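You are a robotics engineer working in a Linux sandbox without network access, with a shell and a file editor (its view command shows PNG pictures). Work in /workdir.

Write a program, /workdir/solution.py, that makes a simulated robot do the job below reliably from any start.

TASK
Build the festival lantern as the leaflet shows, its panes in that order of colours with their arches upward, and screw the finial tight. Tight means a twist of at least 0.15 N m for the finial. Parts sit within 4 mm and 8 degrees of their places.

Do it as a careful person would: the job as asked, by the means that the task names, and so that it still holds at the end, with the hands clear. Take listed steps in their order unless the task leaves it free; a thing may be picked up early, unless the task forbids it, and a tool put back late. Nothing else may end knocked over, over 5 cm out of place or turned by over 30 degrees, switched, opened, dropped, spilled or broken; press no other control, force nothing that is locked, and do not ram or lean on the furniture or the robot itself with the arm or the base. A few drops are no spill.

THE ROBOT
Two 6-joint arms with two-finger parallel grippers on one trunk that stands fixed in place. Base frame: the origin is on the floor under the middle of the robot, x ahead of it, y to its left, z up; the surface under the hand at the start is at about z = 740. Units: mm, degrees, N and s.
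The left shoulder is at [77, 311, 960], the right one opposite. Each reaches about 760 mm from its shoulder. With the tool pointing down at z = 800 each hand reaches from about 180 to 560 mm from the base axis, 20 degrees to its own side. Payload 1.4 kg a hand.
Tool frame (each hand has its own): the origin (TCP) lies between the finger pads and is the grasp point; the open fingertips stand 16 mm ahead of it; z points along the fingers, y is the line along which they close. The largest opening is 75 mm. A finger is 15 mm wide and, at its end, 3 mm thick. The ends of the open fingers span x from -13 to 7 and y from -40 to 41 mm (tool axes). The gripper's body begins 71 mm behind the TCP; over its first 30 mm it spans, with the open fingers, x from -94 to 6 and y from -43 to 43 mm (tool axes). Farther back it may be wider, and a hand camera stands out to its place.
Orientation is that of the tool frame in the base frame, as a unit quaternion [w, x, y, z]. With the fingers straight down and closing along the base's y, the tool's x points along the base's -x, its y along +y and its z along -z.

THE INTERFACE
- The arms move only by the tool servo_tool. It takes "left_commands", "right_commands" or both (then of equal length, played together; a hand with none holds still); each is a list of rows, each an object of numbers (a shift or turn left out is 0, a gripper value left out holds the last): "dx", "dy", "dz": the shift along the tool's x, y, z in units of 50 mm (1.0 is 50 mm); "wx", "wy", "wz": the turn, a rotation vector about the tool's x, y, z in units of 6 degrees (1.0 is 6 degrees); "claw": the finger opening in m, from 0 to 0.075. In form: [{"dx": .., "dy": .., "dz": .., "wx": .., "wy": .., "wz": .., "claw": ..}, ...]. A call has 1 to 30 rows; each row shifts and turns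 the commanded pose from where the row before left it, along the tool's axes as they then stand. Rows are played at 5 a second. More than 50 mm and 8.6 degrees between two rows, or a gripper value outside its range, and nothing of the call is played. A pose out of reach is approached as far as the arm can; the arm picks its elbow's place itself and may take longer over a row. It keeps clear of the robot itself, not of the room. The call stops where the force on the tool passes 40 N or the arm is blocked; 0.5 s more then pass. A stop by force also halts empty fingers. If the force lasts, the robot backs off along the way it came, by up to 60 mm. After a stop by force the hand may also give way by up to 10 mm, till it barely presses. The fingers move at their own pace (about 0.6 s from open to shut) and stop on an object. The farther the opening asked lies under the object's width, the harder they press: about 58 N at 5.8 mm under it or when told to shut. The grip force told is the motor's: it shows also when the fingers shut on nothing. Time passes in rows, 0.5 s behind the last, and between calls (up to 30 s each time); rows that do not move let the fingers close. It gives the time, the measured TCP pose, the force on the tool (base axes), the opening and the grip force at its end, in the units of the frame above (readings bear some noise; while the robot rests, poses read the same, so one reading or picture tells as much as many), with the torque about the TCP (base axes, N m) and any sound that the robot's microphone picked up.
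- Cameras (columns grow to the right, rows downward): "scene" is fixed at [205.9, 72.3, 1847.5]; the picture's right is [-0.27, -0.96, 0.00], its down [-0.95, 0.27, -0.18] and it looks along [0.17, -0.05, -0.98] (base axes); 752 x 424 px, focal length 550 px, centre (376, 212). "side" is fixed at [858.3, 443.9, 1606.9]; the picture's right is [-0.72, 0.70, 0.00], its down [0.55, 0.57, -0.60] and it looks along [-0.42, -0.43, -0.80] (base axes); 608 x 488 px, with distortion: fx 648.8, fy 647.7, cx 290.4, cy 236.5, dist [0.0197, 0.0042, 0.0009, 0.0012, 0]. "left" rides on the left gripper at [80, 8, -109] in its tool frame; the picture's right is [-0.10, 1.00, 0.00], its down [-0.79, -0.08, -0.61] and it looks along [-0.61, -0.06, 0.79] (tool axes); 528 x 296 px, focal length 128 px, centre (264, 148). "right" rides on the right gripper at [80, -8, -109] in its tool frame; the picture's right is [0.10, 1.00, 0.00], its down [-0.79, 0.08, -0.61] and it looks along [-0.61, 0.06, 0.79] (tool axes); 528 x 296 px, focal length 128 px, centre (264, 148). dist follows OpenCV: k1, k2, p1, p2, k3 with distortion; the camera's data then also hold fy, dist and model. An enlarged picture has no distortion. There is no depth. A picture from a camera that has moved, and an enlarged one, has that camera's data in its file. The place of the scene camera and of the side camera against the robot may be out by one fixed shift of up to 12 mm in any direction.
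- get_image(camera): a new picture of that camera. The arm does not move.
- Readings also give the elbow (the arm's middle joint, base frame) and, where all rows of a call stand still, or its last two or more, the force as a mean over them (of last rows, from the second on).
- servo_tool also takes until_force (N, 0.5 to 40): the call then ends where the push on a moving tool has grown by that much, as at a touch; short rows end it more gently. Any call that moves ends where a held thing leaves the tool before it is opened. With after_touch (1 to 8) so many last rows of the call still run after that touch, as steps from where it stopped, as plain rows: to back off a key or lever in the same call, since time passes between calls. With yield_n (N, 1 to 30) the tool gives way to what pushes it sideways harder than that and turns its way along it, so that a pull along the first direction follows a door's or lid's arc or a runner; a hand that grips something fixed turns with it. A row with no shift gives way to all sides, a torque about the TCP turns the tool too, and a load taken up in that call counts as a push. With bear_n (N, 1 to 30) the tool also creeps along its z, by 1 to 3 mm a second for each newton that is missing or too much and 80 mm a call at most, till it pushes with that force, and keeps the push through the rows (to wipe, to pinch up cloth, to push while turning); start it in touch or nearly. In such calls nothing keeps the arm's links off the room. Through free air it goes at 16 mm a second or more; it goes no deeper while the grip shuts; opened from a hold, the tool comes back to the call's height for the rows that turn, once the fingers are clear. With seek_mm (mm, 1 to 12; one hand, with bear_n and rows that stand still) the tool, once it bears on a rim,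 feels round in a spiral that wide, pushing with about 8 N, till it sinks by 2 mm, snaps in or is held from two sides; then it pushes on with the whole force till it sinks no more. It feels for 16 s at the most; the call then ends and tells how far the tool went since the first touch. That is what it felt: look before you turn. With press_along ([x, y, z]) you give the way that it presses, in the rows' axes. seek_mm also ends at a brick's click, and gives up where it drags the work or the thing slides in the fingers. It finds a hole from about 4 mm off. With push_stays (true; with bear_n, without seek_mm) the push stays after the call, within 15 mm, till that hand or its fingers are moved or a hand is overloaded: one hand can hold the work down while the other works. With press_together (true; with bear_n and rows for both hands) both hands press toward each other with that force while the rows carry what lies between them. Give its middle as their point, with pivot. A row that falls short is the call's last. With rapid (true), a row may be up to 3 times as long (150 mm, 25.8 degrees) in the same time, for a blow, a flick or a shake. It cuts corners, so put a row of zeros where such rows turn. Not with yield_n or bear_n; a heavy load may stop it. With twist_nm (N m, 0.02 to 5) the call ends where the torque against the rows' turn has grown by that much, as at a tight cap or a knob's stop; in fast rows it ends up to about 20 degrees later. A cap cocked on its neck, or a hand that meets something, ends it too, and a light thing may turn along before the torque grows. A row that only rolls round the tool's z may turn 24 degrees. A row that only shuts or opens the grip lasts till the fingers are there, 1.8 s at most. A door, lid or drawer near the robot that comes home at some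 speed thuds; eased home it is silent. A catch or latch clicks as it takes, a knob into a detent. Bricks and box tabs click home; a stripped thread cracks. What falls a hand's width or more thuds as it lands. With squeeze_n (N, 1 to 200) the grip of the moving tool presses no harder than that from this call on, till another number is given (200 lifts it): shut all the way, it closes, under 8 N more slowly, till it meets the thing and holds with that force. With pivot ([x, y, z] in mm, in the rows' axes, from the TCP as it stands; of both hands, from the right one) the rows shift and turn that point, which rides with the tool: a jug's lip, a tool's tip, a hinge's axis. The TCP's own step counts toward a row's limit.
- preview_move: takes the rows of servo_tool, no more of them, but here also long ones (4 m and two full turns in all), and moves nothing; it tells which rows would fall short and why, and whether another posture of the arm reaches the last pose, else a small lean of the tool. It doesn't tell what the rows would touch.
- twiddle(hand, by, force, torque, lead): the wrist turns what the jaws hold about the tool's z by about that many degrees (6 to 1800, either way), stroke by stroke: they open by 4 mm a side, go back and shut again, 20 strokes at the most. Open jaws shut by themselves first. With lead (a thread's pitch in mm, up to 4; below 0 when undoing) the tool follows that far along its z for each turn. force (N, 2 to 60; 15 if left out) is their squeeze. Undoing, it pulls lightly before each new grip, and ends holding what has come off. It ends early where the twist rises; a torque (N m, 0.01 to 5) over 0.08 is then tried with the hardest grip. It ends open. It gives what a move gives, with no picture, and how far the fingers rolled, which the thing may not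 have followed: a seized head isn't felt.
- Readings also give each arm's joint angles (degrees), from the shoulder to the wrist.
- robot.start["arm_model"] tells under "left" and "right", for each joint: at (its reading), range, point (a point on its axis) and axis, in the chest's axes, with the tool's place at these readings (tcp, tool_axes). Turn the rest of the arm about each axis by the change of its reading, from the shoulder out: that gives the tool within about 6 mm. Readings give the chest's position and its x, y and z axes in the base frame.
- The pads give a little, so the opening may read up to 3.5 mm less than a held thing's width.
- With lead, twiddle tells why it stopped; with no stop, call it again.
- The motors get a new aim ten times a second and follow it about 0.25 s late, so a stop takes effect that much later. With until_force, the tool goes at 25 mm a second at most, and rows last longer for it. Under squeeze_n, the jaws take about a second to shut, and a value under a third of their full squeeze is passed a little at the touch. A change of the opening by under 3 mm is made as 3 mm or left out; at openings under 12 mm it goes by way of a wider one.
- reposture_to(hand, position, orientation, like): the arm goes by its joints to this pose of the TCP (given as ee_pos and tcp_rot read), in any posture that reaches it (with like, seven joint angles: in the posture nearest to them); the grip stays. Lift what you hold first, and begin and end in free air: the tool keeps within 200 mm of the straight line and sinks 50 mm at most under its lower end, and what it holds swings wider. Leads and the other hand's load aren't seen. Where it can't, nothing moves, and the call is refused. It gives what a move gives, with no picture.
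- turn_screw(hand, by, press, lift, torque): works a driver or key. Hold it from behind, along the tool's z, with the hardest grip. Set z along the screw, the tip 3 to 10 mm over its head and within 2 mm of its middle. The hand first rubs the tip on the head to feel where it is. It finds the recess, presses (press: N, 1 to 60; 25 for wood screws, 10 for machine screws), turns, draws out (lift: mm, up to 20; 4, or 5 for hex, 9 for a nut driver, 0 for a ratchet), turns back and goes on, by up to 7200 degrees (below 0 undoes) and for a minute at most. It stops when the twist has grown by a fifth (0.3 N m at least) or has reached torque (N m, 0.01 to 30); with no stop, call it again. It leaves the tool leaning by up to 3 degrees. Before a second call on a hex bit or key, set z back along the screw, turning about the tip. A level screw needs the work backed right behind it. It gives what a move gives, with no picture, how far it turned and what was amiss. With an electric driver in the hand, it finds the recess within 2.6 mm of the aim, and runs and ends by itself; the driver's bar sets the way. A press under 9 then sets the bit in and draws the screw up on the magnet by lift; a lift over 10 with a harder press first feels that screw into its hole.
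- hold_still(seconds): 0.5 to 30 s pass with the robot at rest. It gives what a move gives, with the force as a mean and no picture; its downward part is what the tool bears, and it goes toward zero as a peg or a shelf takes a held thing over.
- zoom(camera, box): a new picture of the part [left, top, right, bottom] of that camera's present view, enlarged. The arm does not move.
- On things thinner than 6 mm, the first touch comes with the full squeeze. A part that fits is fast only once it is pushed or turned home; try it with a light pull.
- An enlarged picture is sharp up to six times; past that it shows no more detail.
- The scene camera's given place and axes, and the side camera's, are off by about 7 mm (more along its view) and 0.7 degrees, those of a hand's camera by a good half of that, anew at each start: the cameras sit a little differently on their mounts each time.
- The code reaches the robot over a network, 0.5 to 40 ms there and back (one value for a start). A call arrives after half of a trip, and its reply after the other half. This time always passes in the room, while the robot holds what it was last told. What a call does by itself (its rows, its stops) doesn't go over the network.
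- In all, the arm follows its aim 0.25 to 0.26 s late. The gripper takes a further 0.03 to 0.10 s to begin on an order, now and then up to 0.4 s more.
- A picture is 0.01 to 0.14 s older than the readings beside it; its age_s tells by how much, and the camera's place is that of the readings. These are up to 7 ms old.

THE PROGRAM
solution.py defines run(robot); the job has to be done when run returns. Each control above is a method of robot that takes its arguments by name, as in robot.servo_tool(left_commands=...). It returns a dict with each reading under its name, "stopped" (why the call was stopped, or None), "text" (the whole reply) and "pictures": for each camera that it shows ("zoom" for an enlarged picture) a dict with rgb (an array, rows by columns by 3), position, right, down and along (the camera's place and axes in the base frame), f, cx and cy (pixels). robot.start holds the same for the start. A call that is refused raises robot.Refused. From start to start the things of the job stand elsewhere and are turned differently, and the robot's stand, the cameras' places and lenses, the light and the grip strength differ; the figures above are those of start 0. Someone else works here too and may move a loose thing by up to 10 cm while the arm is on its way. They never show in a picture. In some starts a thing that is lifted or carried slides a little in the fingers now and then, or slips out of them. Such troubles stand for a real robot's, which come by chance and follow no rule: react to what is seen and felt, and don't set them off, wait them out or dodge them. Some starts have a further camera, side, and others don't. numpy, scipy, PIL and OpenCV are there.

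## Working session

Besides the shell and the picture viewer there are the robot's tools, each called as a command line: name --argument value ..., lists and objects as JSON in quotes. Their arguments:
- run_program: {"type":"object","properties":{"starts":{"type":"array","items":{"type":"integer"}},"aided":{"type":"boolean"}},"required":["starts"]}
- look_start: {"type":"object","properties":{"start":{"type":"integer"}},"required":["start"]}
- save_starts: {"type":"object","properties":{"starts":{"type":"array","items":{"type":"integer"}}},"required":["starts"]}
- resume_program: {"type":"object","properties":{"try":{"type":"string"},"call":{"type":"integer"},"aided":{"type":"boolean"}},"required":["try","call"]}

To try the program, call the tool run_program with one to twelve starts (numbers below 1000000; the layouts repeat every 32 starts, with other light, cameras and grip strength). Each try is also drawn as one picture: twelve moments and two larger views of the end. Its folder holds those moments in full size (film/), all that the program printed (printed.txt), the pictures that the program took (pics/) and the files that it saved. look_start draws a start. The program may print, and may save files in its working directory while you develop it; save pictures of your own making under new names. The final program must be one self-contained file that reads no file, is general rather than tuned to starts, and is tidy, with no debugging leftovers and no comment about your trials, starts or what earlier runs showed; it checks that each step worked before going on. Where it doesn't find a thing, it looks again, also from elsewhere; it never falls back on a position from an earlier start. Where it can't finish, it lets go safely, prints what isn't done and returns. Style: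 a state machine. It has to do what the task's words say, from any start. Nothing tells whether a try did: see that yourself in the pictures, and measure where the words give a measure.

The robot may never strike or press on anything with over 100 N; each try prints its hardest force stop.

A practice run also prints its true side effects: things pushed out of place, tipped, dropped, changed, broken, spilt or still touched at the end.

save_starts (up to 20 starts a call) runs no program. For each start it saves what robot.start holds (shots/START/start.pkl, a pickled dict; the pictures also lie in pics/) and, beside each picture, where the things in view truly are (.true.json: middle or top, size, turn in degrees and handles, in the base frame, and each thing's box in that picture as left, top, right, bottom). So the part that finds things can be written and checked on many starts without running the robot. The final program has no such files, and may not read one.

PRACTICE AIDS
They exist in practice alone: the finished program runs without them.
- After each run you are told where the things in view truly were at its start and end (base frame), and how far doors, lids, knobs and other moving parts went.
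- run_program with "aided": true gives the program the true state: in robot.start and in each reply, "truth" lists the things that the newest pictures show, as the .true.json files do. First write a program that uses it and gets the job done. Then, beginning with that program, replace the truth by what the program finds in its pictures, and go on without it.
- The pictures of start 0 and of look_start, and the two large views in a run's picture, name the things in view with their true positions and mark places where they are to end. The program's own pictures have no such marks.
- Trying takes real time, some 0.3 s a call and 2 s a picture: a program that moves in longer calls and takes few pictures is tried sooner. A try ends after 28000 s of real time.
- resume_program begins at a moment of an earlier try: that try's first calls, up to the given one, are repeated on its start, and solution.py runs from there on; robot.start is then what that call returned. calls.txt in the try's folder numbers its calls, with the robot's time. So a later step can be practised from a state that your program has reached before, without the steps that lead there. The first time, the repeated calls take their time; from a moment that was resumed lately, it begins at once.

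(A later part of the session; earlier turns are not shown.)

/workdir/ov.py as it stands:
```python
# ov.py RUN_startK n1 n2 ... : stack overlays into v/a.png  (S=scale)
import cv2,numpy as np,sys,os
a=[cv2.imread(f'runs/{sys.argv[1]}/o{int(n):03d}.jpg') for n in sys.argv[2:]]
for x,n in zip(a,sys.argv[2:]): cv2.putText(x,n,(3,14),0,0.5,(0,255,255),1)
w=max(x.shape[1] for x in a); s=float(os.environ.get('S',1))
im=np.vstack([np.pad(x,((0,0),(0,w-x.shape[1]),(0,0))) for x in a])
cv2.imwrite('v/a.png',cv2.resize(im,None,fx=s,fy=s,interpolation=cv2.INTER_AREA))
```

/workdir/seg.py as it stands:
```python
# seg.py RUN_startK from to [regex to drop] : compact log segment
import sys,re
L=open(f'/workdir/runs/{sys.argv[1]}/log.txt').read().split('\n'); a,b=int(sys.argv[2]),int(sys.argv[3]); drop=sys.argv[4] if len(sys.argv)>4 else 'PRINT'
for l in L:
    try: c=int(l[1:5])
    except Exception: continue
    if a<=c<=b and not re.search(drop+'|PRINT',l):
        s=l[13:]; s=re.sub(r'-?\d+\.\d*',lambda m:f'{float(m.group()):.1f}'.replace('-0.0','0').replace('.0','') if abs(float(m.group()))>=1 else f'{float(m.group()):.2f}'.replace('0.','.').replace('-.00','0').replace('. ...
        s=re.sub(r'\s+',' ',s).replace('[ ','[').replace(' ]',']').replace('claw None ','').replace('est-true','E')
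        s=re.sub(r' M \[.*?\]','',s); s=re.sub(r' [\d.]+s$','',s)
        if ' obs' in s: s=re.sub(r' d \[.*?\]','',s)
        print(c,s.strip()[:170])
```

```bash
cd /workdir && grep -aE "SETBACK|DOUBTFUL|STOPPED|OUTOFREACH|TEXT" runs/051_start162/log.txt | cut -c1-220 | head -60; wc -l runs/051_start162/log.txt
```

```text
[  36   53.8]   DOUBTFUL ['pillar [ 50. 145.   0.] ax[0. 0.] | est-true [0. 0. 0.] tilt 0']
[ 371  392.5]   DOUBTFUL ['pillar [57.4  32.97 16.05] ax[-0.08 -0.03] | est-true [ 0.33 -0.06  0.06] tilt 0', 'pillar [ 50. 200.   0.] ax[0. 0.] | est-true [0. 0. 0.] tilt 0']
[ 624  648.9]    TEXT heard: thud
[ 628  650.4]   DOUBTFUL ['pillar [-57.18  33.62  15.96] ax[-0.12 -0.01] | est-true [-54.29  -1.39  37.96] tilt 80']
[ 628  650.4] SETBACK check the green does not sit in its place
[ 633  664.6]   DOUBTFUL ['pillar [ 58.03 -31.87  16.07] ax[-0.07 -0.06] | est-true [56.96 33.07  0.07] tilt 0', 'pillar [ 0.33 66.75 16.04] ax[-0.05 -0.06] | est-true [ 3.29 31.69 38.04] tilt 80']
[ 709  790.9] SETBACK fetch the fingers have missed the pillar
[ 854  931.7] SETBACK fit the pillar does not go home
[ 948  984.2] SETBACK fit the pillar does not go home
[1033 1087.3] SETBACK fit the pillar does not go home
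[1035 1092.1] SETBACK plan the pillar cannot be put anywhere as it is held
[1037 1099.4] SETBACK plan the pillar cannot be put anywhere as it is held
[1039 1106.7] SETBACK plan the pillar cannot be put anywhere as it is held
[1041 1114.1] SETBACK plan the pillar cannot be put anywhere as it is held
[1043 1121.5] SETBACK plan the pillar cannot be put anywhere as it is held
[1045 1128.8] SETBACK plan the pillar cannot be put anywhere as it is held
[1046 1135.7]    STOPPED stopped in row 5 (right hand): the force on the tool changed by as much as was asked; the commanded pose now lies on the row's line, as far along as the tool got
1062 runs/051_start162/log.txt
```

```bash
cd /workdir && for s in 163 164 166 169 170 171 172 174 177 181 182; do echo "== $s"; grep -aE "SETBACK|DOUBTFUL|STOPPED|OUTOFREACH" runs/051_start$s/log.txt | cut -c1-170 | head -14; done
```

```text
== 163
[ 103  109.8] SETBACK fit the holder does not go home
[ 212  193.2] SETBACK fit the holder does not go home
== 164
[1049  976.0]    STOPPED stopped in row 5 (right hand): the held thing left the tool; the commanded pose is now the measured one
[1050  977.2] SETBACK carry the right arm was stopped: stopped in row 5 (right hand): the held thing left the tool; the commanded pose is now the measured one
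== 166
== 169
== 170
[ 103  129.5]   DOUBTFUL ['pillar [ 50. 200.   0.] ax[0. 0.] | est-true [0. 0. 0.] tilt 0']
[ 210  254.2]   DOUBTFUL ['bead [-60.59  31.95  15.98] ax[0. 0.]']
[ 971 1000.3] SETBACK nudge no hand can bring the bead to its place
== 171
[ 599  565.5] SETBACK check the green does not sit in its place
== 172
== 174
[ 990  947.6]    STOPPED stopped in row 6 (right hand): the held thing left the tool; the commanded pose is now the measured one
[ 991  948.8] SETBACK carry the right arm was stopped: stopped in row 6 (right hand): the held thing left the tool; the commanded pose is now the measured one
== 177
== 181
[  93  108.7] SETBACK fetch the candle is not where it was
== 182
```

```bash
cd /workdir && wc -l src/*.py && cat src/k_job.py
```

```text
    22 src/a_head.py
   120 src/b2_colours.py
   118 src/b_geom.py
   154 src/c_solids.py
   201 src/d_vision.py
    84 src/e_kit.py
    56 src/f_linkage.py
   414 src/g_find.py
   272 src/h_arm.py
    83 src/i_room.py
   440 src/j_plan.py
   802 src/k_job.py
  2766 total


# ---------------------------------------------------------------------------- the job

class State(enum.Enum):
    (SURVEY, CHOOSE, EXAMINE, PLAN, FETCH, CARRY, FIT, RELEASE, CHECK, THREAD, TUG, REACH, REGRIP, RUN_DOWN, TIGHTEN,
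     RECOVER, SEARCH, NUDGE, FINISH, GIVE_UP, END) = range(21)


@dataclasses.dataclass(eq=False)
class Step:
    """What the leaflet asks for at one spot, and the part that sits there."""
    name: str
    spot: Spot
    part: Part = None
    delays: int = 0     # how often it has been left for later

    @property
    def turn(self):
        """Sorts the steps as the leaflet does, and among pillars or panes puts those last that have been left."""
        kind = 'pane' if self.name in PANE_COLOURS else self.name
        return ('holder', 'candle', 'pillar', 'pane', 'ring', 'dome', 'bead', 'finial').index(kind), self.delays


def leaflet(room, shoulder):
    """The steps in the leaflet's order. Among pillars and among panes, those farthest from a shoulder come first."""
    def far_first(steps):
        return sorted(steps, key=lambda step: -norm(step.spot.T[:2, 3] - shoulder[:2]))

    base, kit = room.base, {part.name: part for part in room.parts}
    pillars = [Step('pillar', Spot(pose(polar(SOCKET_RADIUS, angle, FLOOR_Z)), 12, 0.2, base)) for angle in range(30, 360, 60)]
    panes = [Step(PANE_COLOURS[angle // 60 % 3], Spot(spun(angle, polar(SLOT_RADIUS, angle, FLOOR_Z)), 12, 0.4, base,
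                                                      [[15 * UP, polar(aside, angle, 19)] for aside in (18, -18)]))
             for angle in range(0, 360, 60)]
    return [Step('holder', Spot(pose(FLOOR_Z * UP), 4.4, 0.5, base)),
            Step('candle', Spot(pose(8 * UP), 8, 0.5, kit['holder'])),
            *far_first(pillars), *far_first(panes),
            Step('ring', Spot(pose(106 * UP), 16, 1.5, base)),
            Step('dome', Spot(pose(5 * UP), 7, 1.2, kit['ring'])),
            Step('bead', Spot(pose(68 * UP), 22, 0.4, kit['dome'])),
            Step('finial', Spot(pose(88.6 * UP), 0, 0.3, kit['dome']))]


class Job:
    LOOSE = ('dome', 'ring', 'candle', 'holder', 'bead', 'finial')
    PATIENCE = 14   # how many setbacks one step may have
    SEATED = 82.5   # the finial's height on the dome when it is down on the bead
    TIGHT = 0.24    # N m: what the leaflet asks for, and a share for the joints' friction
    LIGHT_PUSH, FIRM_PUSH = 6.0, 22.0   # N: they keep the dome from turning along with the finial
    LOOSE_HOLD = 3.0    # N: in this squeeze a pane can swing upright between the pads
    SEEMING_LEAN = 0.007    # how far an upright pillar seems to lean toward the camera right over it
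    SEAT_PUSH = 2.0     # N: it keeps a pillar down in its socket while the fingers let go

    def __init__(self, robot):
        self.robot = robot
        self.arms = [Arm(robot, side) for side in ('left', 'right')]
        self.overhead = Eye(robot, 'scene')
        self.room = self.steps = self.step = self.part = None
        self.arm = self.witness = None          # the arm that works, and the other one if it looks on
        self.take = self.put = self.asides = None
        self.doubtful, self.blanks = [], []     # parts that have to be looked for, and places where one was not found
        self.setbacks = self.misfits = self.progress = 0
        self.hold = self.ends = None            # how the hand holds the finial, and how far it can swing round it
        self.angle, self.trim, self.heights, self.dragged = 0.0, np.zeros(3), [], False

    def run(self, state=State.SURVEY):
        last_resort = {State.GIVE_UP: State.FINISH, State.FINISH: State.END}
        while state is not State.END:
            if self.setbacks > self.PATIENCE and state not in last_resort:
                state = State.GIVE_UP
            try:
                state = getattr(self, state.name.lower())()
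            except (Setback, self.robot.Refused, ArithmeticError, ValueError) as setback:
                print(f'Setback: {setback}')
                self.setbacks += 1
                state = last_resort.get(state, State.RECOVER)

    # looking

    def scene(self, *without):
        return self.room.scene(*without) + [body for arm in self.arms for body in (arm.tool, arm.eye.body)]

    def onlookers(self, arm, point):
        """The arms whose cameras have a near view of a point: this one, and the other if it watches the lantern."""
        return [arm] + [self.witness] * (self.witness not in (None, arm) and norm(point[:2]) < 130)

    def observe(self, arm, focus, radius, parts=None, coarse=False, wobble=1.0):
        """Looks through the hands' cameras, and corrects the poses of the hands and of some parts."""
        parts, base = parts or {}, self.room.base
        doubt, scene, onlookers = arm.doubt(wobble), self.scene(), self.onlookers(arm, focus)
        marks = self.room.fixtures + [part for part in self.room.parts if part.steady and part not in parts]
        views = [arm.eye.look()] + [each.eye.zoom(focus, radius) for each in onlookers]
        pixels = math.sqrt(np.trace(doubt[:3, :3])) + 3 * math.sqrt(np.trace(doubt[3:, 3:]))
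        Match(views[:1], scene, {arm.tool: doubt}, [each for each in (24, 16, 10, 6) if each < 3 * pixels] + [4], marks)
        if coarse:
            Match(views[1:], scene, parts, [20, 14, 9], list(parts), 4.0)
        match = Match(views[:1], scene, {base: [1, 1, 0.01, 0.01, 0.01, 1]}, [4], [base])
        if match.support()[1] < 0.6 and match.count() > 10:
            blame(views[0], scene, marks, {base: [15, 15, 0.01, 0.01, 0.01, 8], arm.tool: [5, 5, 5, 1, 1, 1]})
        free = {arm.tool: doubt, base: [0.5, 0.5, 0.01, 0.01, 0.01, 0.3], **parts}
        free.update({each.tool: [0.2, 0.2, 0.2, 0.04, 0.04, 0.04] for each in onlookers[1:]})
        match = Match(views, scene, free, [7, 5, 4], marks + list(parts))
        arm.learn(arm.tool.T, match.doubt(arm.tool))
        return views, match

    def calibrate(self, arm):
        """Finds where a hand's camera sits, from the fingertips, and gets a first idea of the arm's faults."""
        for place, tilt, swing in (((370, 200, 960), 25, 0), ((400, 130, 930), 35, 25), ((380, 200, 920), 15, -20)):
            elsewhere = RANDOM.uniform(-12, 12, 3) * min(self.setbacks, 4)
            self.travel(arm, self.posture(arm, place + elsewhere, tilt, swing), 50)
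            if arm.ready or arm.find_fingertips():
                self.observe(arm, np.zeros(3), 110)
        if not arm.ready:
            raise Setback(f'the {arm.side} camera does not show the fingers')

    def sight(self, part, shift):
        """Looks at a resting part that may be off by so much."""
        if part.steady:
            doubt = part.doubt((0.25, 0.25, 0.1), 0.6, about=np.zeros(3))
        elif part.perched:
            doubt = part.doubt((shift, shift, 0.4), 0.6, 1.5)
        else:
            doubt = part.doubt((shift, shift, 0.25), 0.15, 2 * shift)
        views, match = self.observe(self.arm, part.centre, part.radius + 22 + 3 * shift, {part: doubt}, shift >= 3)
        others = self.scene(part)
        glimpsed = shift <= 1 and match.support(part)[1] > 0.2     # so near, the fingers hide and shade it
        if belied(part, views[1], others) if part.steady else not (glimpsed or borne_out(part, match, views[1:], others)):
            raise Setback(f'the {part.name} is not where it was')

    def watch(self, wobble=1.0):
        """Looks at the part in the hand, and at what it goes onto. Gives its shift from its seat."""
        arm, part, bearer, before = self.arm, self.part, self.put.spot.parent, self.part.T
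        onlookers, near = self.onlookers(arm, part.centre), norm(part.world[:3, 3] - self.put.seat[:3, 3]) < 60
        parts = {part: part.doubt_in_hand(1.2 * len(onlookers))}
        while isinstance(bearer, Part) and near:
            parts[bearer] = bearer.doubt((0.7, 0.7, 0.1), 0.1)
            bearer = bearer.parent
        _, match = self.observe(arm, part.world[:3, 3], max(40, 0.8 * part.radius + 15), parts, wobble=wobble)
        if not arm.grips(self.put.grip.width, np.inf):
            raise Setback(f'the {part.name} has left the fingers')
        edge_on = part.name in PANE_COLOURS and self.put.grip.width < 10 and len(onlookers) == 1
        faint = edge_on or part.name == 'bead' or match.count(part) < 12
        if not faint and (match.support(part)[1] < 0.6 or part.slide_from(before) > 2):
            views = [each.eye.zoom(part.centre, part.radius + 25) for each in onlookers]
            if not find_in_hand(views, part, self.scene(part), before):
                part.T = before
                if near and (self.put.spot.mouth or self.put.spot.parent):
                    self.misfits += 1
                    raise Setback(f'the {part.name} is not to be seen in the hand')
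            if part.slide_from(before) > 7:
                raise Setback(f'the {part.name} has slid in the fingers')
        return part.world[:3, 3] - self.put.seat[:3, 3]

    def lift(self):
        """How high the highest point of the held part's foot is over its seat."""
        height = self.watch(2)[2]
        return height + self.part.half_width * norm(np.cross(self.part.world[:3, 2], self.put.seat[:3, 2]))

    def take_stock(self, view):
        """Notes the parts that a view does not show where they ought to be, as far as a hand can still get at them."""
        roofed = any(step.part for step in self.steps if step.name == 'ring')
        for part in self.room.parts:
            covered = (roofed and part.parent) or any(other.parent is part for other in self.room.parts)
            if not covered and part not in self.doubtful + [self.part] and belied(part, view, self.scene(part)):
                self.doubtful.append(part)

    def overview(self):
        """Enlarged pictures of the table from above, with the arms out of the way."""
        for arm in self.arms:
            self.park(arm)
        self.overhead.look()
        middles = (-40, 230), (-40, -60), (-40, -350), (190, -350), (190, 150), (-40, -560)
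        return [self.overhead.zoom((x, y, 20), 215) for x, y in middles]

    def vantages(self):
        """Further sets of pictures of the table, from the hands' cameras in one place after another."""
        for arm, place in itertools.product(self.arms[::-1], ((430, 130, 1020), (450, 400, 1000), (300, 150, 1020))):
            self.employ(arm)
            self.travel(arm, self.posture(arm, place, 15), 75)
            self.observe(arm, np.zeros(3), 110, wobble=3)
            x, y, _ = arm.eye.body.world[:3, 3]
            yield [arm.eye.zoom((x + ahead, y + aside, 0), 130) for ahead in (20, 220) for aside in (-110, 110)]

    def locate(self, part, overview):
        """Searches the whole table for a part."""
        ruled_out = [a for a, b in itertools.combinations(self.blanks, 2) if norm(a - b) < 15]
        for views in itertools.chain([overview], self.vantages()):
            if find_part(views, part, self.scene(part), ruled_out):
                return
        self.blanks = []
        self.setbacks += 4
        raise Setback(f'the {part.name} is not to be seen')

    # moving

    def posture(self, arm, place, tilt, swing=0):
        """The joint angles for a place in the robot's frame (on the arm's own side), with the hand tilted outward."""
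        place = np.multiply(place, [1, arm.outward, 1])
        rotation = turn([0, 0, heading(place - arm.linkage.root) - swing * arm.outward]) @ DOWN @ turn([0, -tilt, 0])
        return arm.linkage.solve(pose(place, rotation)) + arm.faults[:6]

    def partner(self, arm):
        return self.arms[arm is self.arms[0]]

    def travel(self, arm, joints, gap=None):
        try:
            way = route(self.room, arm, joints, arm.gap if gap is None else max(gap, arm.gap))
            if arm is self.arm and self.witness and arm.distance(way, self.witness) < ELBOW_ROOM:
                self.park(self.witness)
            arm.follow(way, gap)
        except Setback:
            self.room.mishaps.append(arm.pose_at(joints))
            raise

    def park(self, arm):
        joints = self.posture(arm, (190, 500, 1000), 0)
        if arm is self.witness:
            self.witness = None
        if np.abs(joints - arm.joints).max() > 6:
            self.travel(arm, joints)

    def employ(self, arm):
        """Makes an arm the one that works."""
        for each in self.arms:
            if not each.ready:
                self.park(self.partner(each))
                self.calibrate(each)
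        if arm is not self.arm:
            self.park(self.partner(arm))
            self.arm, self.witness = arm, None

    def post_witness(self):
        """Brings the other hand's camera to where it sees the work from the side."""
        other, spot = self.partner(self.arm), self.put.spot
        posted = self.witness and not spot.edge_on_from(other.eye.body.world[:3, 3])
        joints = None if posted else lookout(self.room, other, self.arm, spot)
        if joints is not None:
            self.witness = None
            self.travel(other, joints, 75)
            for wobble in (3, 1):
                self.observe(other, np.zeros(3), 110, wobble=wobble)
            self.witness = other

    def bring(self, shift, free=True, push=0.0):
        """Moves the held part to a shift from its seat. The hand turns only where that is worth it."""
        arm, goal = self.arm, shifted(self.put.seat, shift)
        turned = goal @ inverse(self.part.T)
        if not free or apart(goal, self.part.world)[1] < 0.8 or arm.line(turned, 4)[1]:
            turned = shifted(arm.tool.T, (goal - self.part.world)[:3, 3])
        arm.glide(turned, 4, free, push)

    def steer(self, shift, within):
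        """Brings the held part to a shift from its seat, and corrects it by sight."""
        off = np.zeros(3)
        for k in range(7):
            self.bring(shift + 0.3 * off * (k > 1))
            off = self.watch(2) - shift
            landed = not self.put.spot.mouth and shift[2] + off[2] < 0.5    # the finial would now drag the dome along
            if landed or (norm(off[:2]) < within and abs(off[2]) < 2):
                break

    def restance(self, stance, spot, grip=None):
        stance = Planner(self.room, self.arms, self.part, True).stance(stance.arm, grip or stance.grip, spot)
        if not stance:
            raise Setback(f'the hand has no room for the {self.part.name}')
        return stance

    def source(self, part):
        """The spot that a part is taken from."""
        for spot in (step.spot for step in self.steps if step.name == part.name):
            if norm(part.world[:3, 3] - spot.world[:3, 3]) < spot.mouth + 5:
                return Spot(part.world, spot.mouth, ways=spot.ways if spot.slot else None)
< truncated lines 286-482 >
...   aside = next(self.asides) if mouth else 0
            sight = unit((self.part.world - self.arm.eye.body.world)[:3, 3] * [1, 1, 0])
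            self.steer(put.way[0] + aside * sight, 0.9 if put.spot.parent or mouth else 3)
            if not mouth:
                break
            if leans:
                self.arm.shut(self.LOOSE_HOLD)
            self.bring(trial * UP + aside * sight, False)
            if self.lift() < (trial + mouth) / 2 + 0.4:
                break
        else:
            self.misfits += 1
            raise Setback(f'the {self.part.name} does not go in')
        if leans:
            self.bring(put.home + 5 * UP, False)
        for _ in range(2):
            if self.part.name == 'pillar' and mouth:
                self.bring(-0.7 * UP, False, self.SEAT_PUSH)
            else:
                self.bring(put.home - 1.8 * UP * (put.seat[2, 3] < 50), False)
            if leans or not mouth or self.lift() < 2.8:
                return State.RELEASE
        self.misfits += 1
        raise Setback(f'the {self.part.name} does not go home')

    def straighten(self):
        """Stands a seated pillar upright, for one that is let go leaning rocks and may jump from its socket."""
        arm, part, seat = self.arm, self.part, self.put.seat[:3, 3]
        for k in range(7):
            held = carry(part.world, 70 * UP)
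            part.attach(None)
            part.T = pose(seat, swing_onto(part.T[:3, 2], held - seat) @ part.T[:3, :3])
            self.observe(arm, part.centre, part.radius + 10, {part: part.doubt((0.25, 0.25, 0.15), 2, 0.1, np.zeros(3))}, wobble=2)
            away = unit((seat - arm.eye.body.world[:3, 3]) * [1, 1, 0])
            axis, rotation = unit(part.T[:3, 2] + self.SEEMING_LEAN * away), part.T[:3, :3]
            part.attach(arm.tool)
            if angle_between(axis, UP) < 0.4 + 0.07 * k:
                break
            arm.glide(pose(seat - 0.7 * UP, swing_onto(axis, UP) @ rotation) @ inverse(part.T), 4, False, self.SEAT_PUSH)

    def sway(self):
        """How far the roof stands off the middle of the base."""
        ring = next(part for part in self.room.parts if part.name == 'ring')
        return (ring.world - self.room.base.world)[:3, 3] * [1, 1, 0]

    def unsway(self):
        """Moves the hand till it no longer holds the roof aside, which makes the pillars lean."""
        for _ in range(5):
            if norm(self.sway()) < 1.8:
                break
            self.arm.glide(shifted(self.arm.tool.T, -self.sway()), 4, False)
            self.watch(2) if self.arm.load else self.watch_roof()

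    def release(self):
        arm, part, put = self.arm, self.part, self.put
        if part.name == 'finial' and put.spot is self.step.spot:
            return State.THREAD
        if part.name == 'pillar' and put.spot.mouth:
            self.straighten()
        if put.seat[2, 3] > 50:
            self.unsway()
        arm.load = None
        part.attach(None)
        part.T = put.spot.nearest(part)
        arm.open(put.opening)
        arm.withdraw(put.back)
        return State.CHECK

    def check(self):
        part, spot = self.part, self.put.spot
        self.setbacks += 0.5 * (spot is not self.step.spot)
        if not spot.mouth:
            return State.EXAMINE
        views, match = self.observe(self.arm, part.centre, part.radius + 20, {part: part.doubt((1, 1, 2), 4)}, wobble=3)
        if not (borne_out(part, match, views[1:], self.scene(part)) and spot.holds(part)):
            part.T = spot.world
            self.take_stock(views[0])
            raise Setback(f'the {part.name} does not sit in its place')
        self.book(spot)
        return State.CHOOSE

    def stroke(self, angles, push=0.0, free=False):
        """Swings the hand through these angles about the lantern's axis, ending with this push."""
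        centre = self.room.base.world[:3, 3] * [1, 1, 0] + self.part.world[2, 3] * UP + self.trim
        way = self.arm.joints_for(np.array([spun(angle, centre) @ self.hold for angle in angles]))
        self.arm.follow(list(way), free=free, push=push)
        self.angle = angles[-1]

    def swing(self, goal, push=0.0, free=False):
        self.stroke(np.linspace(self.angle, goal, math.ceil(abs(goal - self.angle) / 6 + 0.01) + 1)[1:], push, free)

    def watch_roof(self):
        """Looks at the finial on its stud, and at how the roof is swayed and twisted. Tells whether the finial shows."""
        finial = self.part
        dome, ring = finial.parent, finial.parent.parent
        finial.T = pose(finial.T[2, 3] * UP)
        parts = {finial: finial.doubt((0.3, 0.3, 0.8), 0.5), dome: dome.doubt((0.4, 0.4, 0.1), 0.1),
                 ring: ring.doubt((1.2, 1.2, 0.1), 0.1, 2.5)}
        return self.observe(self.arm, finial.world[:3, 3] - 15 * UP, 60, parts, wobble=2)[1].shows(finial)

    def centre_roof(self):
        """Looks, and trims the hand's way so that it does not hold the roof aside."""
        self.watch_roof()
        self.trim = self.trim - 0.6 * self.sway()

    def twist(self):
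        """How far the roof is turned against the base."""
        return wrap(heading(self.part.parent.parent.T[:3, 0]), 60)

    def ease(self):
        """Lets the roof come back to the middle and square, takes the push off and opens the fingers."""
        for _ in range(6):
            if self.twist() > -2.5:
                break
            self.swing(self.angle + min(5, -self.twist()), self.arm.push)
            self.centre_roof()
        self.trim = np.zeros(3)
        for _ in range(4):
            self.stroke([self.angle] * math.ceil(self.arm.push / 3 + 1))
            self.centre_roof()
            if norm(self.sway()) < 2.2:
                break
        self.arm.open(STROKE_OPENING)
        self.trim = np.zeros(3)

    def thread(self):
        """Starts the thread, in the grip that has brought the finial."""
        arm, part, dome = self.arm, self.part, self.put.spot.parent
        self.park(self.partner(arm))
        self.hold = pose(rotation=swing_onto(part.world[:3, 2], UP) @ part.world[:3, :3]) @ inverse(part.T)
        self.angle, self.trim = 0.0, (dome.world - self.room.base.world)[:3, 3] * [1, 1, 0]
        low, high = swing_range(self.room, arm, self.put.seat[:3, 3], self.hold, self.LIGHT_PUSH)
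        self.stroke([0, 0], self.LIGHT_PUSH / 2)
        self.swing(np.clip(low + 60, 0, high), self.LIGHT_PUSH / 2)
        self.swing(low, self.LIGHT_PUSH)
        self.stroke([low] * 2)
        return State.TUG

    def tug(self):
        """Tries with a light pull whether the finial has caught the thread, for then the dome comes along."""
        def dome_off_its_seat():
            self.observe(arm, dome.centre, 70, {dome: dome.doubt((1, 1, 3), 1)}, True, 2)
            return (dome.world - dome.parent.world @ seated)[:3, 3]

        arm, part, dome = self.arm, self.part, self.put.spot.parent
        self.post_witness()
        self.observe(arm, dome.centre, 70, {dome: dome.doubt((2, 2, 0.1), 0.1), part: part.doubt_in_hand(1.5)}, wobble=3)
        start, seated = arm.tool.T, dome.T
        for pull in (3.5, 6, 9):
            arm.glide(shifted(start, pull * UP), 4, False)
            off = dome_off_its_seat()
            if off[2] > max(2, 0.4 * pull):
                break
            dome.T = seated
        else:
            self.hold, self.misfits = None, self.misfits + 1
            raise Setback('the finial has not caught the thread')
        for _ in range(4):
            arm.glide(shifted(arm.tool.T, -off), 4, False)
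            dome.T = seated
            off = dome_off_its_seat()
            if off[2] < 2:
                break
        arm.load, dome.T, self.heights, self.dragged = None, seated, [], False
        part.attach(dome)
        self.watch_roof()
        self.unsway()
        arm.open(STROKE_OPENING)
        return State.REACH

    def reach(self):
        """Brings the hand that has the longest stroke to the finial."""
        self.step_back()
        arms = [self.arm, self.partner(self.arm)]
        arm, self.hold, *self.ends = best_strokes(self.room, arms, self.part.world[:3, 3], self.FIRM_PUSH)
        self.employ(arm)
        self.park(self.partner(arm))
        self.angle, self.trim = 0.0, np.zeros(3)
        T = pose(self.part.world[:3, 3]) @ self.hold
        self.travel(arm, arm.joints_for(shifted(T, 36 * unit(0.5 * UP - T[:3, 2]))), STROKE_OPENING)
        self.observe(arm, self.part.centre, 60, wobble=3)
        if not self.watch_roof():
            self.part.attach(None)
            raise Setback('the finial is not on its stud')
        arm.glide(pose(self.part.world[:3, 3]) @ self.hold)
        return State.REGRIP

    def step_back(self):
        """Takes the open hand away from the finial."""
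        T = self.arm.tool.T
        if norm(T[:3, 3] - self.part.centre) < 30:
            self.arm.withdraw(32 * unit(0.5 * UP - T[:3, 2]))

    def regrip(self):
        arm, part = self.arm, self.part
        if len(self.heights) > 50:
            return State.GIVE_UP
        self.swing(self.ends[1], free=True)
        for _ in range(4):
            if not self.watch_roof():
                raise Setback('the finial is not to be seen')
            goal = spun(self.angle, part.world[:3, 3]) @ self.hold
            if apart(arm.tool.T, goal)[0] < 1.8:
                break
            arm.glide(goal)
        self.heights.append(part.T[2, 3])
        down = self.dragged and np.mean(self.heights[-2:]) < self.SEATED + 1.5
        stalled = len(self.heights) > 7 and np.mean(self.heights[-7:-4]) - np.mean(self.heights[-3:]) < 0.4
        arm.shut(45 if down or stalled else 25)
        if not arm.grips(self.put.grip.width):
            raise Setback('the fingers have missed the finial')
        return State.TIGHTEN if down or stalled else State.RUN_DOWN

    def run_down(self):
        self.stroke([self.angle] * 2, self.LIGHT_PUSH)
        self.swing(self.ends[0], self.LIGHT_PUSH)
        self.centre_roof()
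        self.dragged = self.twist() < -2
        self.ease()
        return State.REGRIP

    def tighten(self):
        arm, torques = self.arm, [0.0]
        for push in np.linspace(0, self.FIRM_PUSH, 4)[1:]:
            self.stroke([self.angle] * 3, push)
            self.centre_roof()
        while self.angle > self.ends[0] and min(torques[-2:]) < self.TIGHT:
            self.swing(max(self.angle - (12 if torques[-1] < 0.15 else 6), self.ends[0]), self.FIRM_PUSH)
            self.centre_roof()
            torques.append(arm.twist_about(self.part.world[:3, 3]) * (self.twist() < -1.5))
        self.ease()
        if min(torques[-2:]) < self.TIGHT:
            return State.REGRIP
        print(f'The finial is tight: {np.mean(torques[-2:]):.2f} N m.')
        self.step_back()
        self.step.part = self.part
        return State.CHOOSE

    def recover(self):
        arm, part = self.arm, self.part
        if not self.steps:
            return State.SURVEY
        if not arm or not part:
            return State.CHOOSE
        self.room.mishaps.append(arm.tool.T)
        if self.witness and arm.stopped == 'out of reach':
            self.park(self.witness)
        if part.name == 'finial' and part.rides_on(self.room.base):
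            arm.follow([arm.joints] * 4, free=False)
            arm.open(STROKE_OPENING)
            return State.REACH
        if arm.load and arm.grips(0, self.put.grip.width - 4.5):
            self.put = dataclasses.replace(self.put, grip=dataclasses.replace(self.put.grip, width=arm.gap + 1))
            self.misfits += 2
            part.hang_by_its_end()
            self.watch()
        if arm.load and not arm.grips(self.put.grip.width, np.inf):
            arm.load = self.hold = None
            part.attach(None)
            self.robot.hold_still(seconds=2)
            seats = [each.seat for each in (self.put, self.take) if norm((part.T - each.seat)[:2, 3]) < 12]
            part.T = seats[0] if seats else part.resting(part.centre, part.T[:3, :3])
            return State.EXAMINE if seats else State.SEARCH
        if not arm.load:
            return State.EXAMINE
        if self.hold is not None:
            return State.TUG
        off = part.world[:3, 3] - self.put.seat[:3, 3]
        if norm(off[:2]) < 10 + norm(self.put.home) and off[2] < self.put.way[-1][2]:
            start = shifted(arm.tool.T, -off[2] * UP)
            with contextlib.suppress(Setback):
                for shift in self.put.way:
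                    arm.glide(shifted(start, shift), 5, False)
        if self.put.home.any():
            arm.shut(self.put.grip.squeeze)
        return State.PLAN

    def search(self):
        """Looks for the part all over the table."""
        self.locate(self.part, self.overview())
        return State.EXAMINE

    def nudge(self):
        """Pushes a part that no hand can take to where one can."""
        part = self.part
        nudge = None if part.steady else Planner(self.room, self.arms, part).best_nudge()
        if not nudge:
            self.misfits += 1
            if self.misfits % 2 == 0 and not part.steady:   # perhaps something else has been taken for it
                self.blanks = [part.centre] * 2
                return State.SEARCH
            raise Setback(f'no hand can bring the {part.name} to its place')
        arm, start, shift, outcome = nudge
        back = 32 * unit(UP - start[:3, 2])
        self.employ(arm)
        arm.shut(15)
        self.travel(arm, arm.joints_for(shifted(start, back)))
        self.sight(part, 1.5)
        arm.glide(shifted(start, 4 * UP))
        self.observe(arm, part.centre, part.radius + 25)
        arm.glide(start, 4, False)
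        arm.glide(shifted(start, shift), 5, False)
        part.T = outcome
        arm.withdraw(back - 5 * unit(shift))
        self.setbacks += 1
        return State.EXAMINE

    def give_up(self):
        """Sets down what the hand holds."""
        arm = self.arm
        if arm and arm.load:
            planner = Planner(self.room, self.arms, self.part)
            put = next(filter(None, (planner.stance(arm, self.holding(), rest) for rest in planner.rests())), None)
            with contextlib.suppress(Setback):
                if put:
                    self.travel(arm, arm.joints_for(shifted(put.tool, put.way[-1])))
            arm.play([shifted(arm.aim, -10 * k * UP) for k in range(1, 30)], until_force=6)
            arm.load = None
            self.part.attach(None)
        if arm:
            arm.open(min(arm.gap + 14, 75))
            arm.withdraw(30 * unit(UP - arm.tool.T[:3, 2]))
        return State.FINISH

    def finish(self):
        missing = [step.name for step in self.steps if step.part is None] if self.steps else ['the whole lantern']
        print('Not done: ' + ', '.join(missing) if missing else 'The lantern is built.')
        for arm in self.arms:
            self.park(arm)
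        return State.END


def run(robot):
    Job(robot).run()
```

```bash
cd /workdir && sed -n 284,486p src/k_job.py
```

```text
        doubt = part.doubt((spot.play, spot.play, 0.1), 2 if part.name in PANE_COLOURS else 0.15, 1, np.zeros(3))
        views, _ = self.observe(self.arm, part.centre, part.radius + 20, {part: doubt})
        part.steady, part.known, part.perched = True, True, False
        part.attach(spot.parent)
        for step in self.steps:
            if step.spot is spot:
                step.part = part
        self.take_stock(views[0])

    def unbook(self, part):
        """Notes that it is no longer sure where a part is."""
        part.attach(None)
        part.steady = part.known = False
        for step in self.steps:
            if step.part is part:
                step.part = None

    def open_spots(self, part):
        """The spots in the lantern and the stands that would take a part."""
        return [step.spot for step in self.steps if step.name == part.name and not step.part] + free_stands(self.room, part)

    # the states

    def survey(self):
        eye, seen = self.overhead, self.overhead.body.T
        eye.body.T = inverse(find_board(eye.look(), 749)) @ seen
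        self.settle_board(seen)
        views = self.overview()
        Match([eye.wide], self.room.scene(), {eye.body: [25, 25, 25, 1.5, 1.5, 1.5]}, [14, 8, 5])
        Match(views, self.room.scene(), {eye.body: [10, 10, 10, 0.6, 0.6, 0.6]}, [6, 4])
        self.settle_board(seen)
        for T in PANE_STANDS:
            panes = [Part(colour, T, True) for colour in PANE_COLOURS]
            self.room.parts.append(max(panes, key=lambda pane: evidence(views[:1], pane, self.room.fixtures)[0]))
        loose = [Part(name) for name in self.LOOSE]
        for part in loose:
            if find_part(views, part, self.scene()):
                self.room.parts.append(part)
        for part in loose:
            if part not in self.room.parts:
                self.locate(part, [])
                self.room.parts.append(part)
        self.steps = leaflet(self.room, carry(self.arms[0].foot, self.arms[0].linkage.root))
        return State.CHOOSE

    def settle_board(self, seen):
        board = seen @ inverse(self.overhead.body.T)
        board = spun(heading(board[:3, 0]), board[:3, 3])
        self.room = Room(board, find_leaflet(self.overhead.wide))
        self.room.parts = [Part('pillar', T, True) for T in PILLAR_STANDS]
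        for arm in self.arms:
            arm.board = board
            arm.locate()

    def choose(self):
        if self.doubtful:
            self.part = self.doubtful.pop(0)
            return State.EXAMINE
        done = sum(step.part is not None for step in self.steps)
        if done > self.progress:
            self.progress, self.setbacks = done, max(0, self.setbacks - 5)
        step = min((step for step in self.steps if step.part is None), key=lambda step: step.turn, default=None)
        if step is not self.step:
            self.step, self.part, self.take, self.misfits = step, None, None, 0
            self.asides, self.room.mishaps = itertools.cycle((0, 0, 1.2, -1.2, 2.2, -2.2)), []
        return State.PLAN if step else State.FINISH

    def examine(self):
        """Works out from two sides how the part lies."""
        part, views, from_aside = self.part, [], []
        self.unbook(part)
        place = part.centre
        arms = sorted(self.arms, key=lambda arm: norm(carry(arm.foot, arm.linkage.root) - place) - 70 * (arm is self.arm))
        arm, posts = max(((arm, viewpoints(self.room, arm, part)) for arm in arms), key=lambda pair: len(pair[1]))
        self.employ(arm)
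        for joints in sorted(posts, key=lambda joints: np.abs(joints - arm.joints).max()):
            self.travel(arm, joints)
            wide, near, *from_aside = self.observe(arm, place, part.radius + 32, wobble=2)[0]
            self.take_stock(wide)
            views.append(near.kept())
        views += [view.kept() for view in from_aside]
        spots = [spot for spot in self.open_spots(part) if norm(carry(spot.world, part.middle) - place) < 45]
        if not (views and find_near(views, part, self.room.scene(part), spots)):
            self.blanks.append(place)
            self.setbacks += 1
            return State.SEARCH
        part.known, self.blanks = True, []
        for spot in spots:
            if spot.holds(part):
                self.book(spot)
        if part.name == self.step.name == 'finial' and norm((part.world - self.step.spot.world)[:3, 3] * [2, 2, 1]) < 9:
            part.attach(self.step.spot.parent)
            return State.REACH
        return State.CHOOSE

    def plan(self):
        goal = self.step.spot
        if self.arm and self.arm.load:
            held = dataclasses.replace(self.put, grip=self.holding(), cost=0.0)
            _, _, put = Planner(self.room, self.arms, self.part, True).next_move([held], goal, self.misfits < 2)
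            if not put:
                raise Setback(f'the {self.part.name} cannot be put anywhere as it is held')
            self.put = put
            return State.CARRY
        used = [step.part for step in self.steps]
        parts = sorted((part for part in self.room.parts if part.name == self.step.name and part not in used),
                       key=lambda part: part.known + part.steady * (1000 + part.T[0, 3] + 0.1 * part.T[1, 3]))
        if not parts[0].known:
            self.part = parts[0]
            return State.EXAMINE
        best = (np.inf, None, None)
        for k, part in enumerate(part for part in parts if part.known):
            if best[1] and (k > 1 or not self.part.steady):
                break
            for part.T in part.guises():
                planner = Planner(self.room, self.arms, part)
                move = planner.next_move(planner.takes(self.source(part)), goal)
                if move[0] < best[0] - 1:
                    best, self.part, guise = move, part, part.T
        if best[0] > 3 * DETOUR:
            self.step.delays += 1
            if self.step.delays == 1:
                return State.CHOOSE
            for twin in self.steps:     # a slot that both hands reach can pass its pane on and be filled again
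                if twin.name == self.step.name in PANE_COLOURS and twin.part and not twin.delays:
                    planner = Planner(self.room, self.arms, twin.part)
                    move = planner.link(planner.takes(self.source(twin.part)), goal, best[0] - DETOUR)
                    if move[1]:
                        best, self.part, guise = move, twin.part, twin.part.T
        if not best[1]:
            self.part = parts[0]
            return State.NUDGE
        _, self.take, self.put = best
        self.part.T, self.misfits = guise, 0
        return State.FETCH

    def fetch(self):
        arm, part, grip, self.hold = self.take.arm, self.part, self.take.grip, None
        self.employ(arm)
        near = arm.joints_for(shifted(self.take.tool, self.take.back))
        above = raised(arm, near, 40)
        self.travel(arm, near if above is None else above, self.take.opening)
        self.sight(part, 5 if part.steady else 3)
        take = self.take = self.restance(self.take, self.source(part))
        self.travel(arm, arm.joints_for(shifted(take.tool, take.back)))
        hold = take.offset @ grip.T
        self.sight(part, 1.5)
        for _ in range(6):
            arm.glide(part.world @ hold)
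            self.sight(part, 1)
            off = to_step(inverse(part.world @ hold) @ arm.tool.T)
            if abs(off[1]) < 0.8 and norm(off[:3]) < 1.8:
                break
        if grip.scrape:
            arm.glide(shifted(part.world @ hold, -2.5 * UP), 4, False)
        arm.shut(grip.squeeze)
        if not arm.grips(grip.width):
            arm.open(take.opening)
            arm.withdraw(take.back)
            raise Setback(f'the fingers have missed the {part.name}')
        self.unbook(part)
        part.T = part.T @ take.offset
        part.attach(arm.tool)
        part.T = part.pinched(part.T, inverse(grip.T))
        arm.load, part.perched = part, False
        start = arm.tool.T
        for shift in take.way:
            arm.glide(shifted(start, shift), 5, shift is take.way[-1])
        self.watch()
        return State.CARRY

    def carry(self):
        put = self.put = self.restance(self.put, self.put.spot, self.holding())
        self.travel(self.arm, self.arm.joints_for(shifted(put.tool, put.way[-1])))
        if put.spot.parent:
            self.post_witness()
        self.watch()
        return State.FIT

    def fit(self):
        put, mouth = self.put, self.put.spot.mouth
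        trial, leans = max(mouth - 4, 0), put.home.any()
        if put.spot.slot:
            self.steer(put.way[-1], 1.0)
        for _ in range(6):
            aside = next(self.asides) if mouth else 0
            sight = unit((self.part.world - self.arm.eye.body.world)[:3, 3] * [1, 1, 0])
            self.steer(put.way[0] + aside * sight, 0.9 if put.spot.parent or mouth else 3)
            if not mouth:
                break
            if leans:
                self.arm.shut(self.LOOSE_HOLD)
            self.bring(trial * UP + aside * sight, False)
            if self.lift() < (trial + mouth) / 2 + 0.4:
                break
        else:
            self.misfits += 1
            raise Setback(f'the {self.part.name} does not go in')
        if leans:
            self.bring(put.home + 5 * UP, False)
        for _ in range(2):
            if self.part.name == 'pillar' and mouth:
                self.bring(-0.7 * UP, False, self.SEAT_PUSH)
```

```bash
cd /workdir && python3 seg.py 051_start162 596 640 | cut -c1-230 | head -90
```

```text
596 obs161 l tcp [48.9 -.63 117.7] sup 1718/.81
596 green [75.6 1.6 33.8] ax[-17.5 .12] | E [-.53 -.33 .71] tilt 17 moved [-.01 .10 -.09 .10 .01 .02] sup 84/.86
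597 play l n2 tcp [48 -.63 116.4] err [-.95 .49 -2.7] .37 F [-.40 -.80 -.10] gap 3.4 g32.1
600 obs162 l tcp [48.4 -.14 116.6] sup 1713/.80
600 green [74.9 2.2 32.6] ax[-17.3 .06] | E [-.06 .22 .54] tilt 17 moved [.01 .01 -.01 .02 -.01 .01] sup 79/.80
601 play l n2 tcp [49.6 -1.9 119.9] err [.27 -.30 -.02] .24 F [-2.1 1.2 .60] gap 3.4 g32.1
604 obs163 l tcp [50.2 -1.8 120] sup 1699/.82
604 green [77.2 .37 36.2] ax[-17.6 .15] | E [-.05 .48 .08] tilt 18 moved [-.01 -.12 -.01 -.08 .01 0] sup 85/.87
605 play l n2 tcp [49 -1.8 119.6] err [-.71 .28 -2.3] .56 F [0 .30 -.50] gap 3.4 g32.2
608 obs164 l tcp [49 -1.7 119.4] sup 1675/.79
608 green [75.6 .36 35.2] ax[-17.4 .24] | E [-.44 .55 .18] tilt 17 moved [.03 .14 -.16 .10 .01 0] sup 78/.85
609 play l n6 tcp [30.3 -1.8 114.9] err [-1.3 .04 -2.5] .70 F [.90 -1.2 -.10] gap 3.4 g31.6
612 obs165 l tcp [28.5 -.19 116] sup 1795/.77
612 green [55 2.3 31.8] ax[-17.2 -.12] | E [.05 .23 .80] tilt 17 moved [.16 -.21 .02 -.19 -.16 -.01] sup 131/.80
613 play l n2 tcp [30.5 -2.4 115.5] err [-1.2 -.51 -.23] .54 F [-.70 1.4 .10] gap 3.4 g32.1
616 obs166 l tcp [30.5 -2.3 116.1] sup 1727/.76
616 green [57.1 -.05 32.1] ax[-17.3 .16] | E [.13 .07 .11] tilt 18 moved [.11 -.04 .13 .06 -.13 -.03] sup 103/.81
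617 play l n6 claw 0 {'squeeze_n': 3} tcp [31 -2.6 115.7] err [-.70 -.80 -.52] .45 F [-.80 1.1 0] gap 3.8 g6
618 play l n3 tcp [31.3 -2.7 109.6] err [-1.3 -.44 1.5] .48 F [.50 0 .80] gap 3.8 g5.3
621 obs167 l tcp [31.1 -3.3 109.7] sup 1730/.75
621 green [57.6 -.79 25.6] ax[-17.2 -.10] | E [-.30 .13 .61] tilt 18 moved [-.17 .19 -.02 .07 .10 -.01] sup 89/.72
622 play l n8 tcp [48.8 -2.9 108.2] err [-7.3 -.96 -.74] 1.7 F [-.40 -1.3 1.4] gap 6.5 g6.4
623 play l n4 tcp [54 -2.6 106] err [-4.6 -.88 3.1] 1.1 F [-1.2 1.7 4.9] gap 7.7 g5.9
623 STATE release green sb0 rt1328
624 TEXT heard: thud
624 play l n3 claw 18 tcp [55.4 -2.4 105.4] err [-3.1 -.66 2.4] .67 F [-1.1 .30 .70] gap 17.8 g0
625 play l n5 tcp [51.4 6.9 135.1] err [-.36 -.82 -2] .31 F [.80 -.40 -.40] gap 17.8 g.10
625 STATE check green sb0 rt1336
628 obs168 l tcp [53.7 3.2 131.6] sup 1011/.51
628 green [58.9 .51 17.7] ax[-.58 -.47] | E [27.5 50.2 1.7] tilt 3 moved [-1.4 -.28 1.5 -.44 .52 2.3] sup 30/.32
628 DOUBTFUL ['pillar [-57.2 33.6 16] ax[-.12 -.01] | E [-54.3 -1.4 38] tilt 80']
628 SETBACK check the green does not sit in its place
628 STATE recover green sb1 rt1338
628 STATE examine green sb1 rt1338
630 play l n43 tcp [-277.6 597.8 253.5] err [.42 -.19 -.43] .40 F [.90 .50 .90] gap 17.8 g.10
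631 play r n12 tcp [45 12 177.6] err [.72 -.07 -1.6] .17 F [-1.5 -.80 -.20] gap 74.9 g0
633 obs169 r tcp [44.5 11.4 178.2] sup 416/.53
633 DOUBTFUL ['pillar [58 -31.9 16.1] ax[-.07 -.06] | E [57 33.1 .07] tilt 0', 'pillar [.33 66.8 16] ax[-.05 -.06] | E [3.3 31.7 38] tilt 80']
634 play r n12 tcp [57.8 17 174.5] err [1.7 .50 .04] .38 F [-.50 .10 -.30] gap 74.9 g.10
636 obs170 r tcp [58.5 16.9 173.9] sup 449/.54
636 FIND find_near False green [57.5 1.4 16.2] ax[-.07 -.02] | E [26.5 51.4 .17] tilt 3 z1 perched False moved 0
636 STATE search green sb2 rt1356
638 play r n32 tcp [-277.7 -422.8 251.3] err [1.7 .75 -1.3] .25 F [-.10 -.70 0] gap 74.9 g.10
```

```bash
cd /workdir && python3 ov.py 051_start162 166 167 168 169 && cat runs/051_start162/calls.txt | sed -n 618,628p | cut -c1-200
```

```text
618 642.5 s servo_tool
619 642.5 s get_image
620 642.5 s zoom
621 642.5 s zoom
622 645.7 s servo_tool
623 647.5 s servo_tool
624 648.9 s servo_tool
625 650.4 s servo_tool
626 650.4 s get_image
627 650.4 s zoom
628 650.4 s zoom
```

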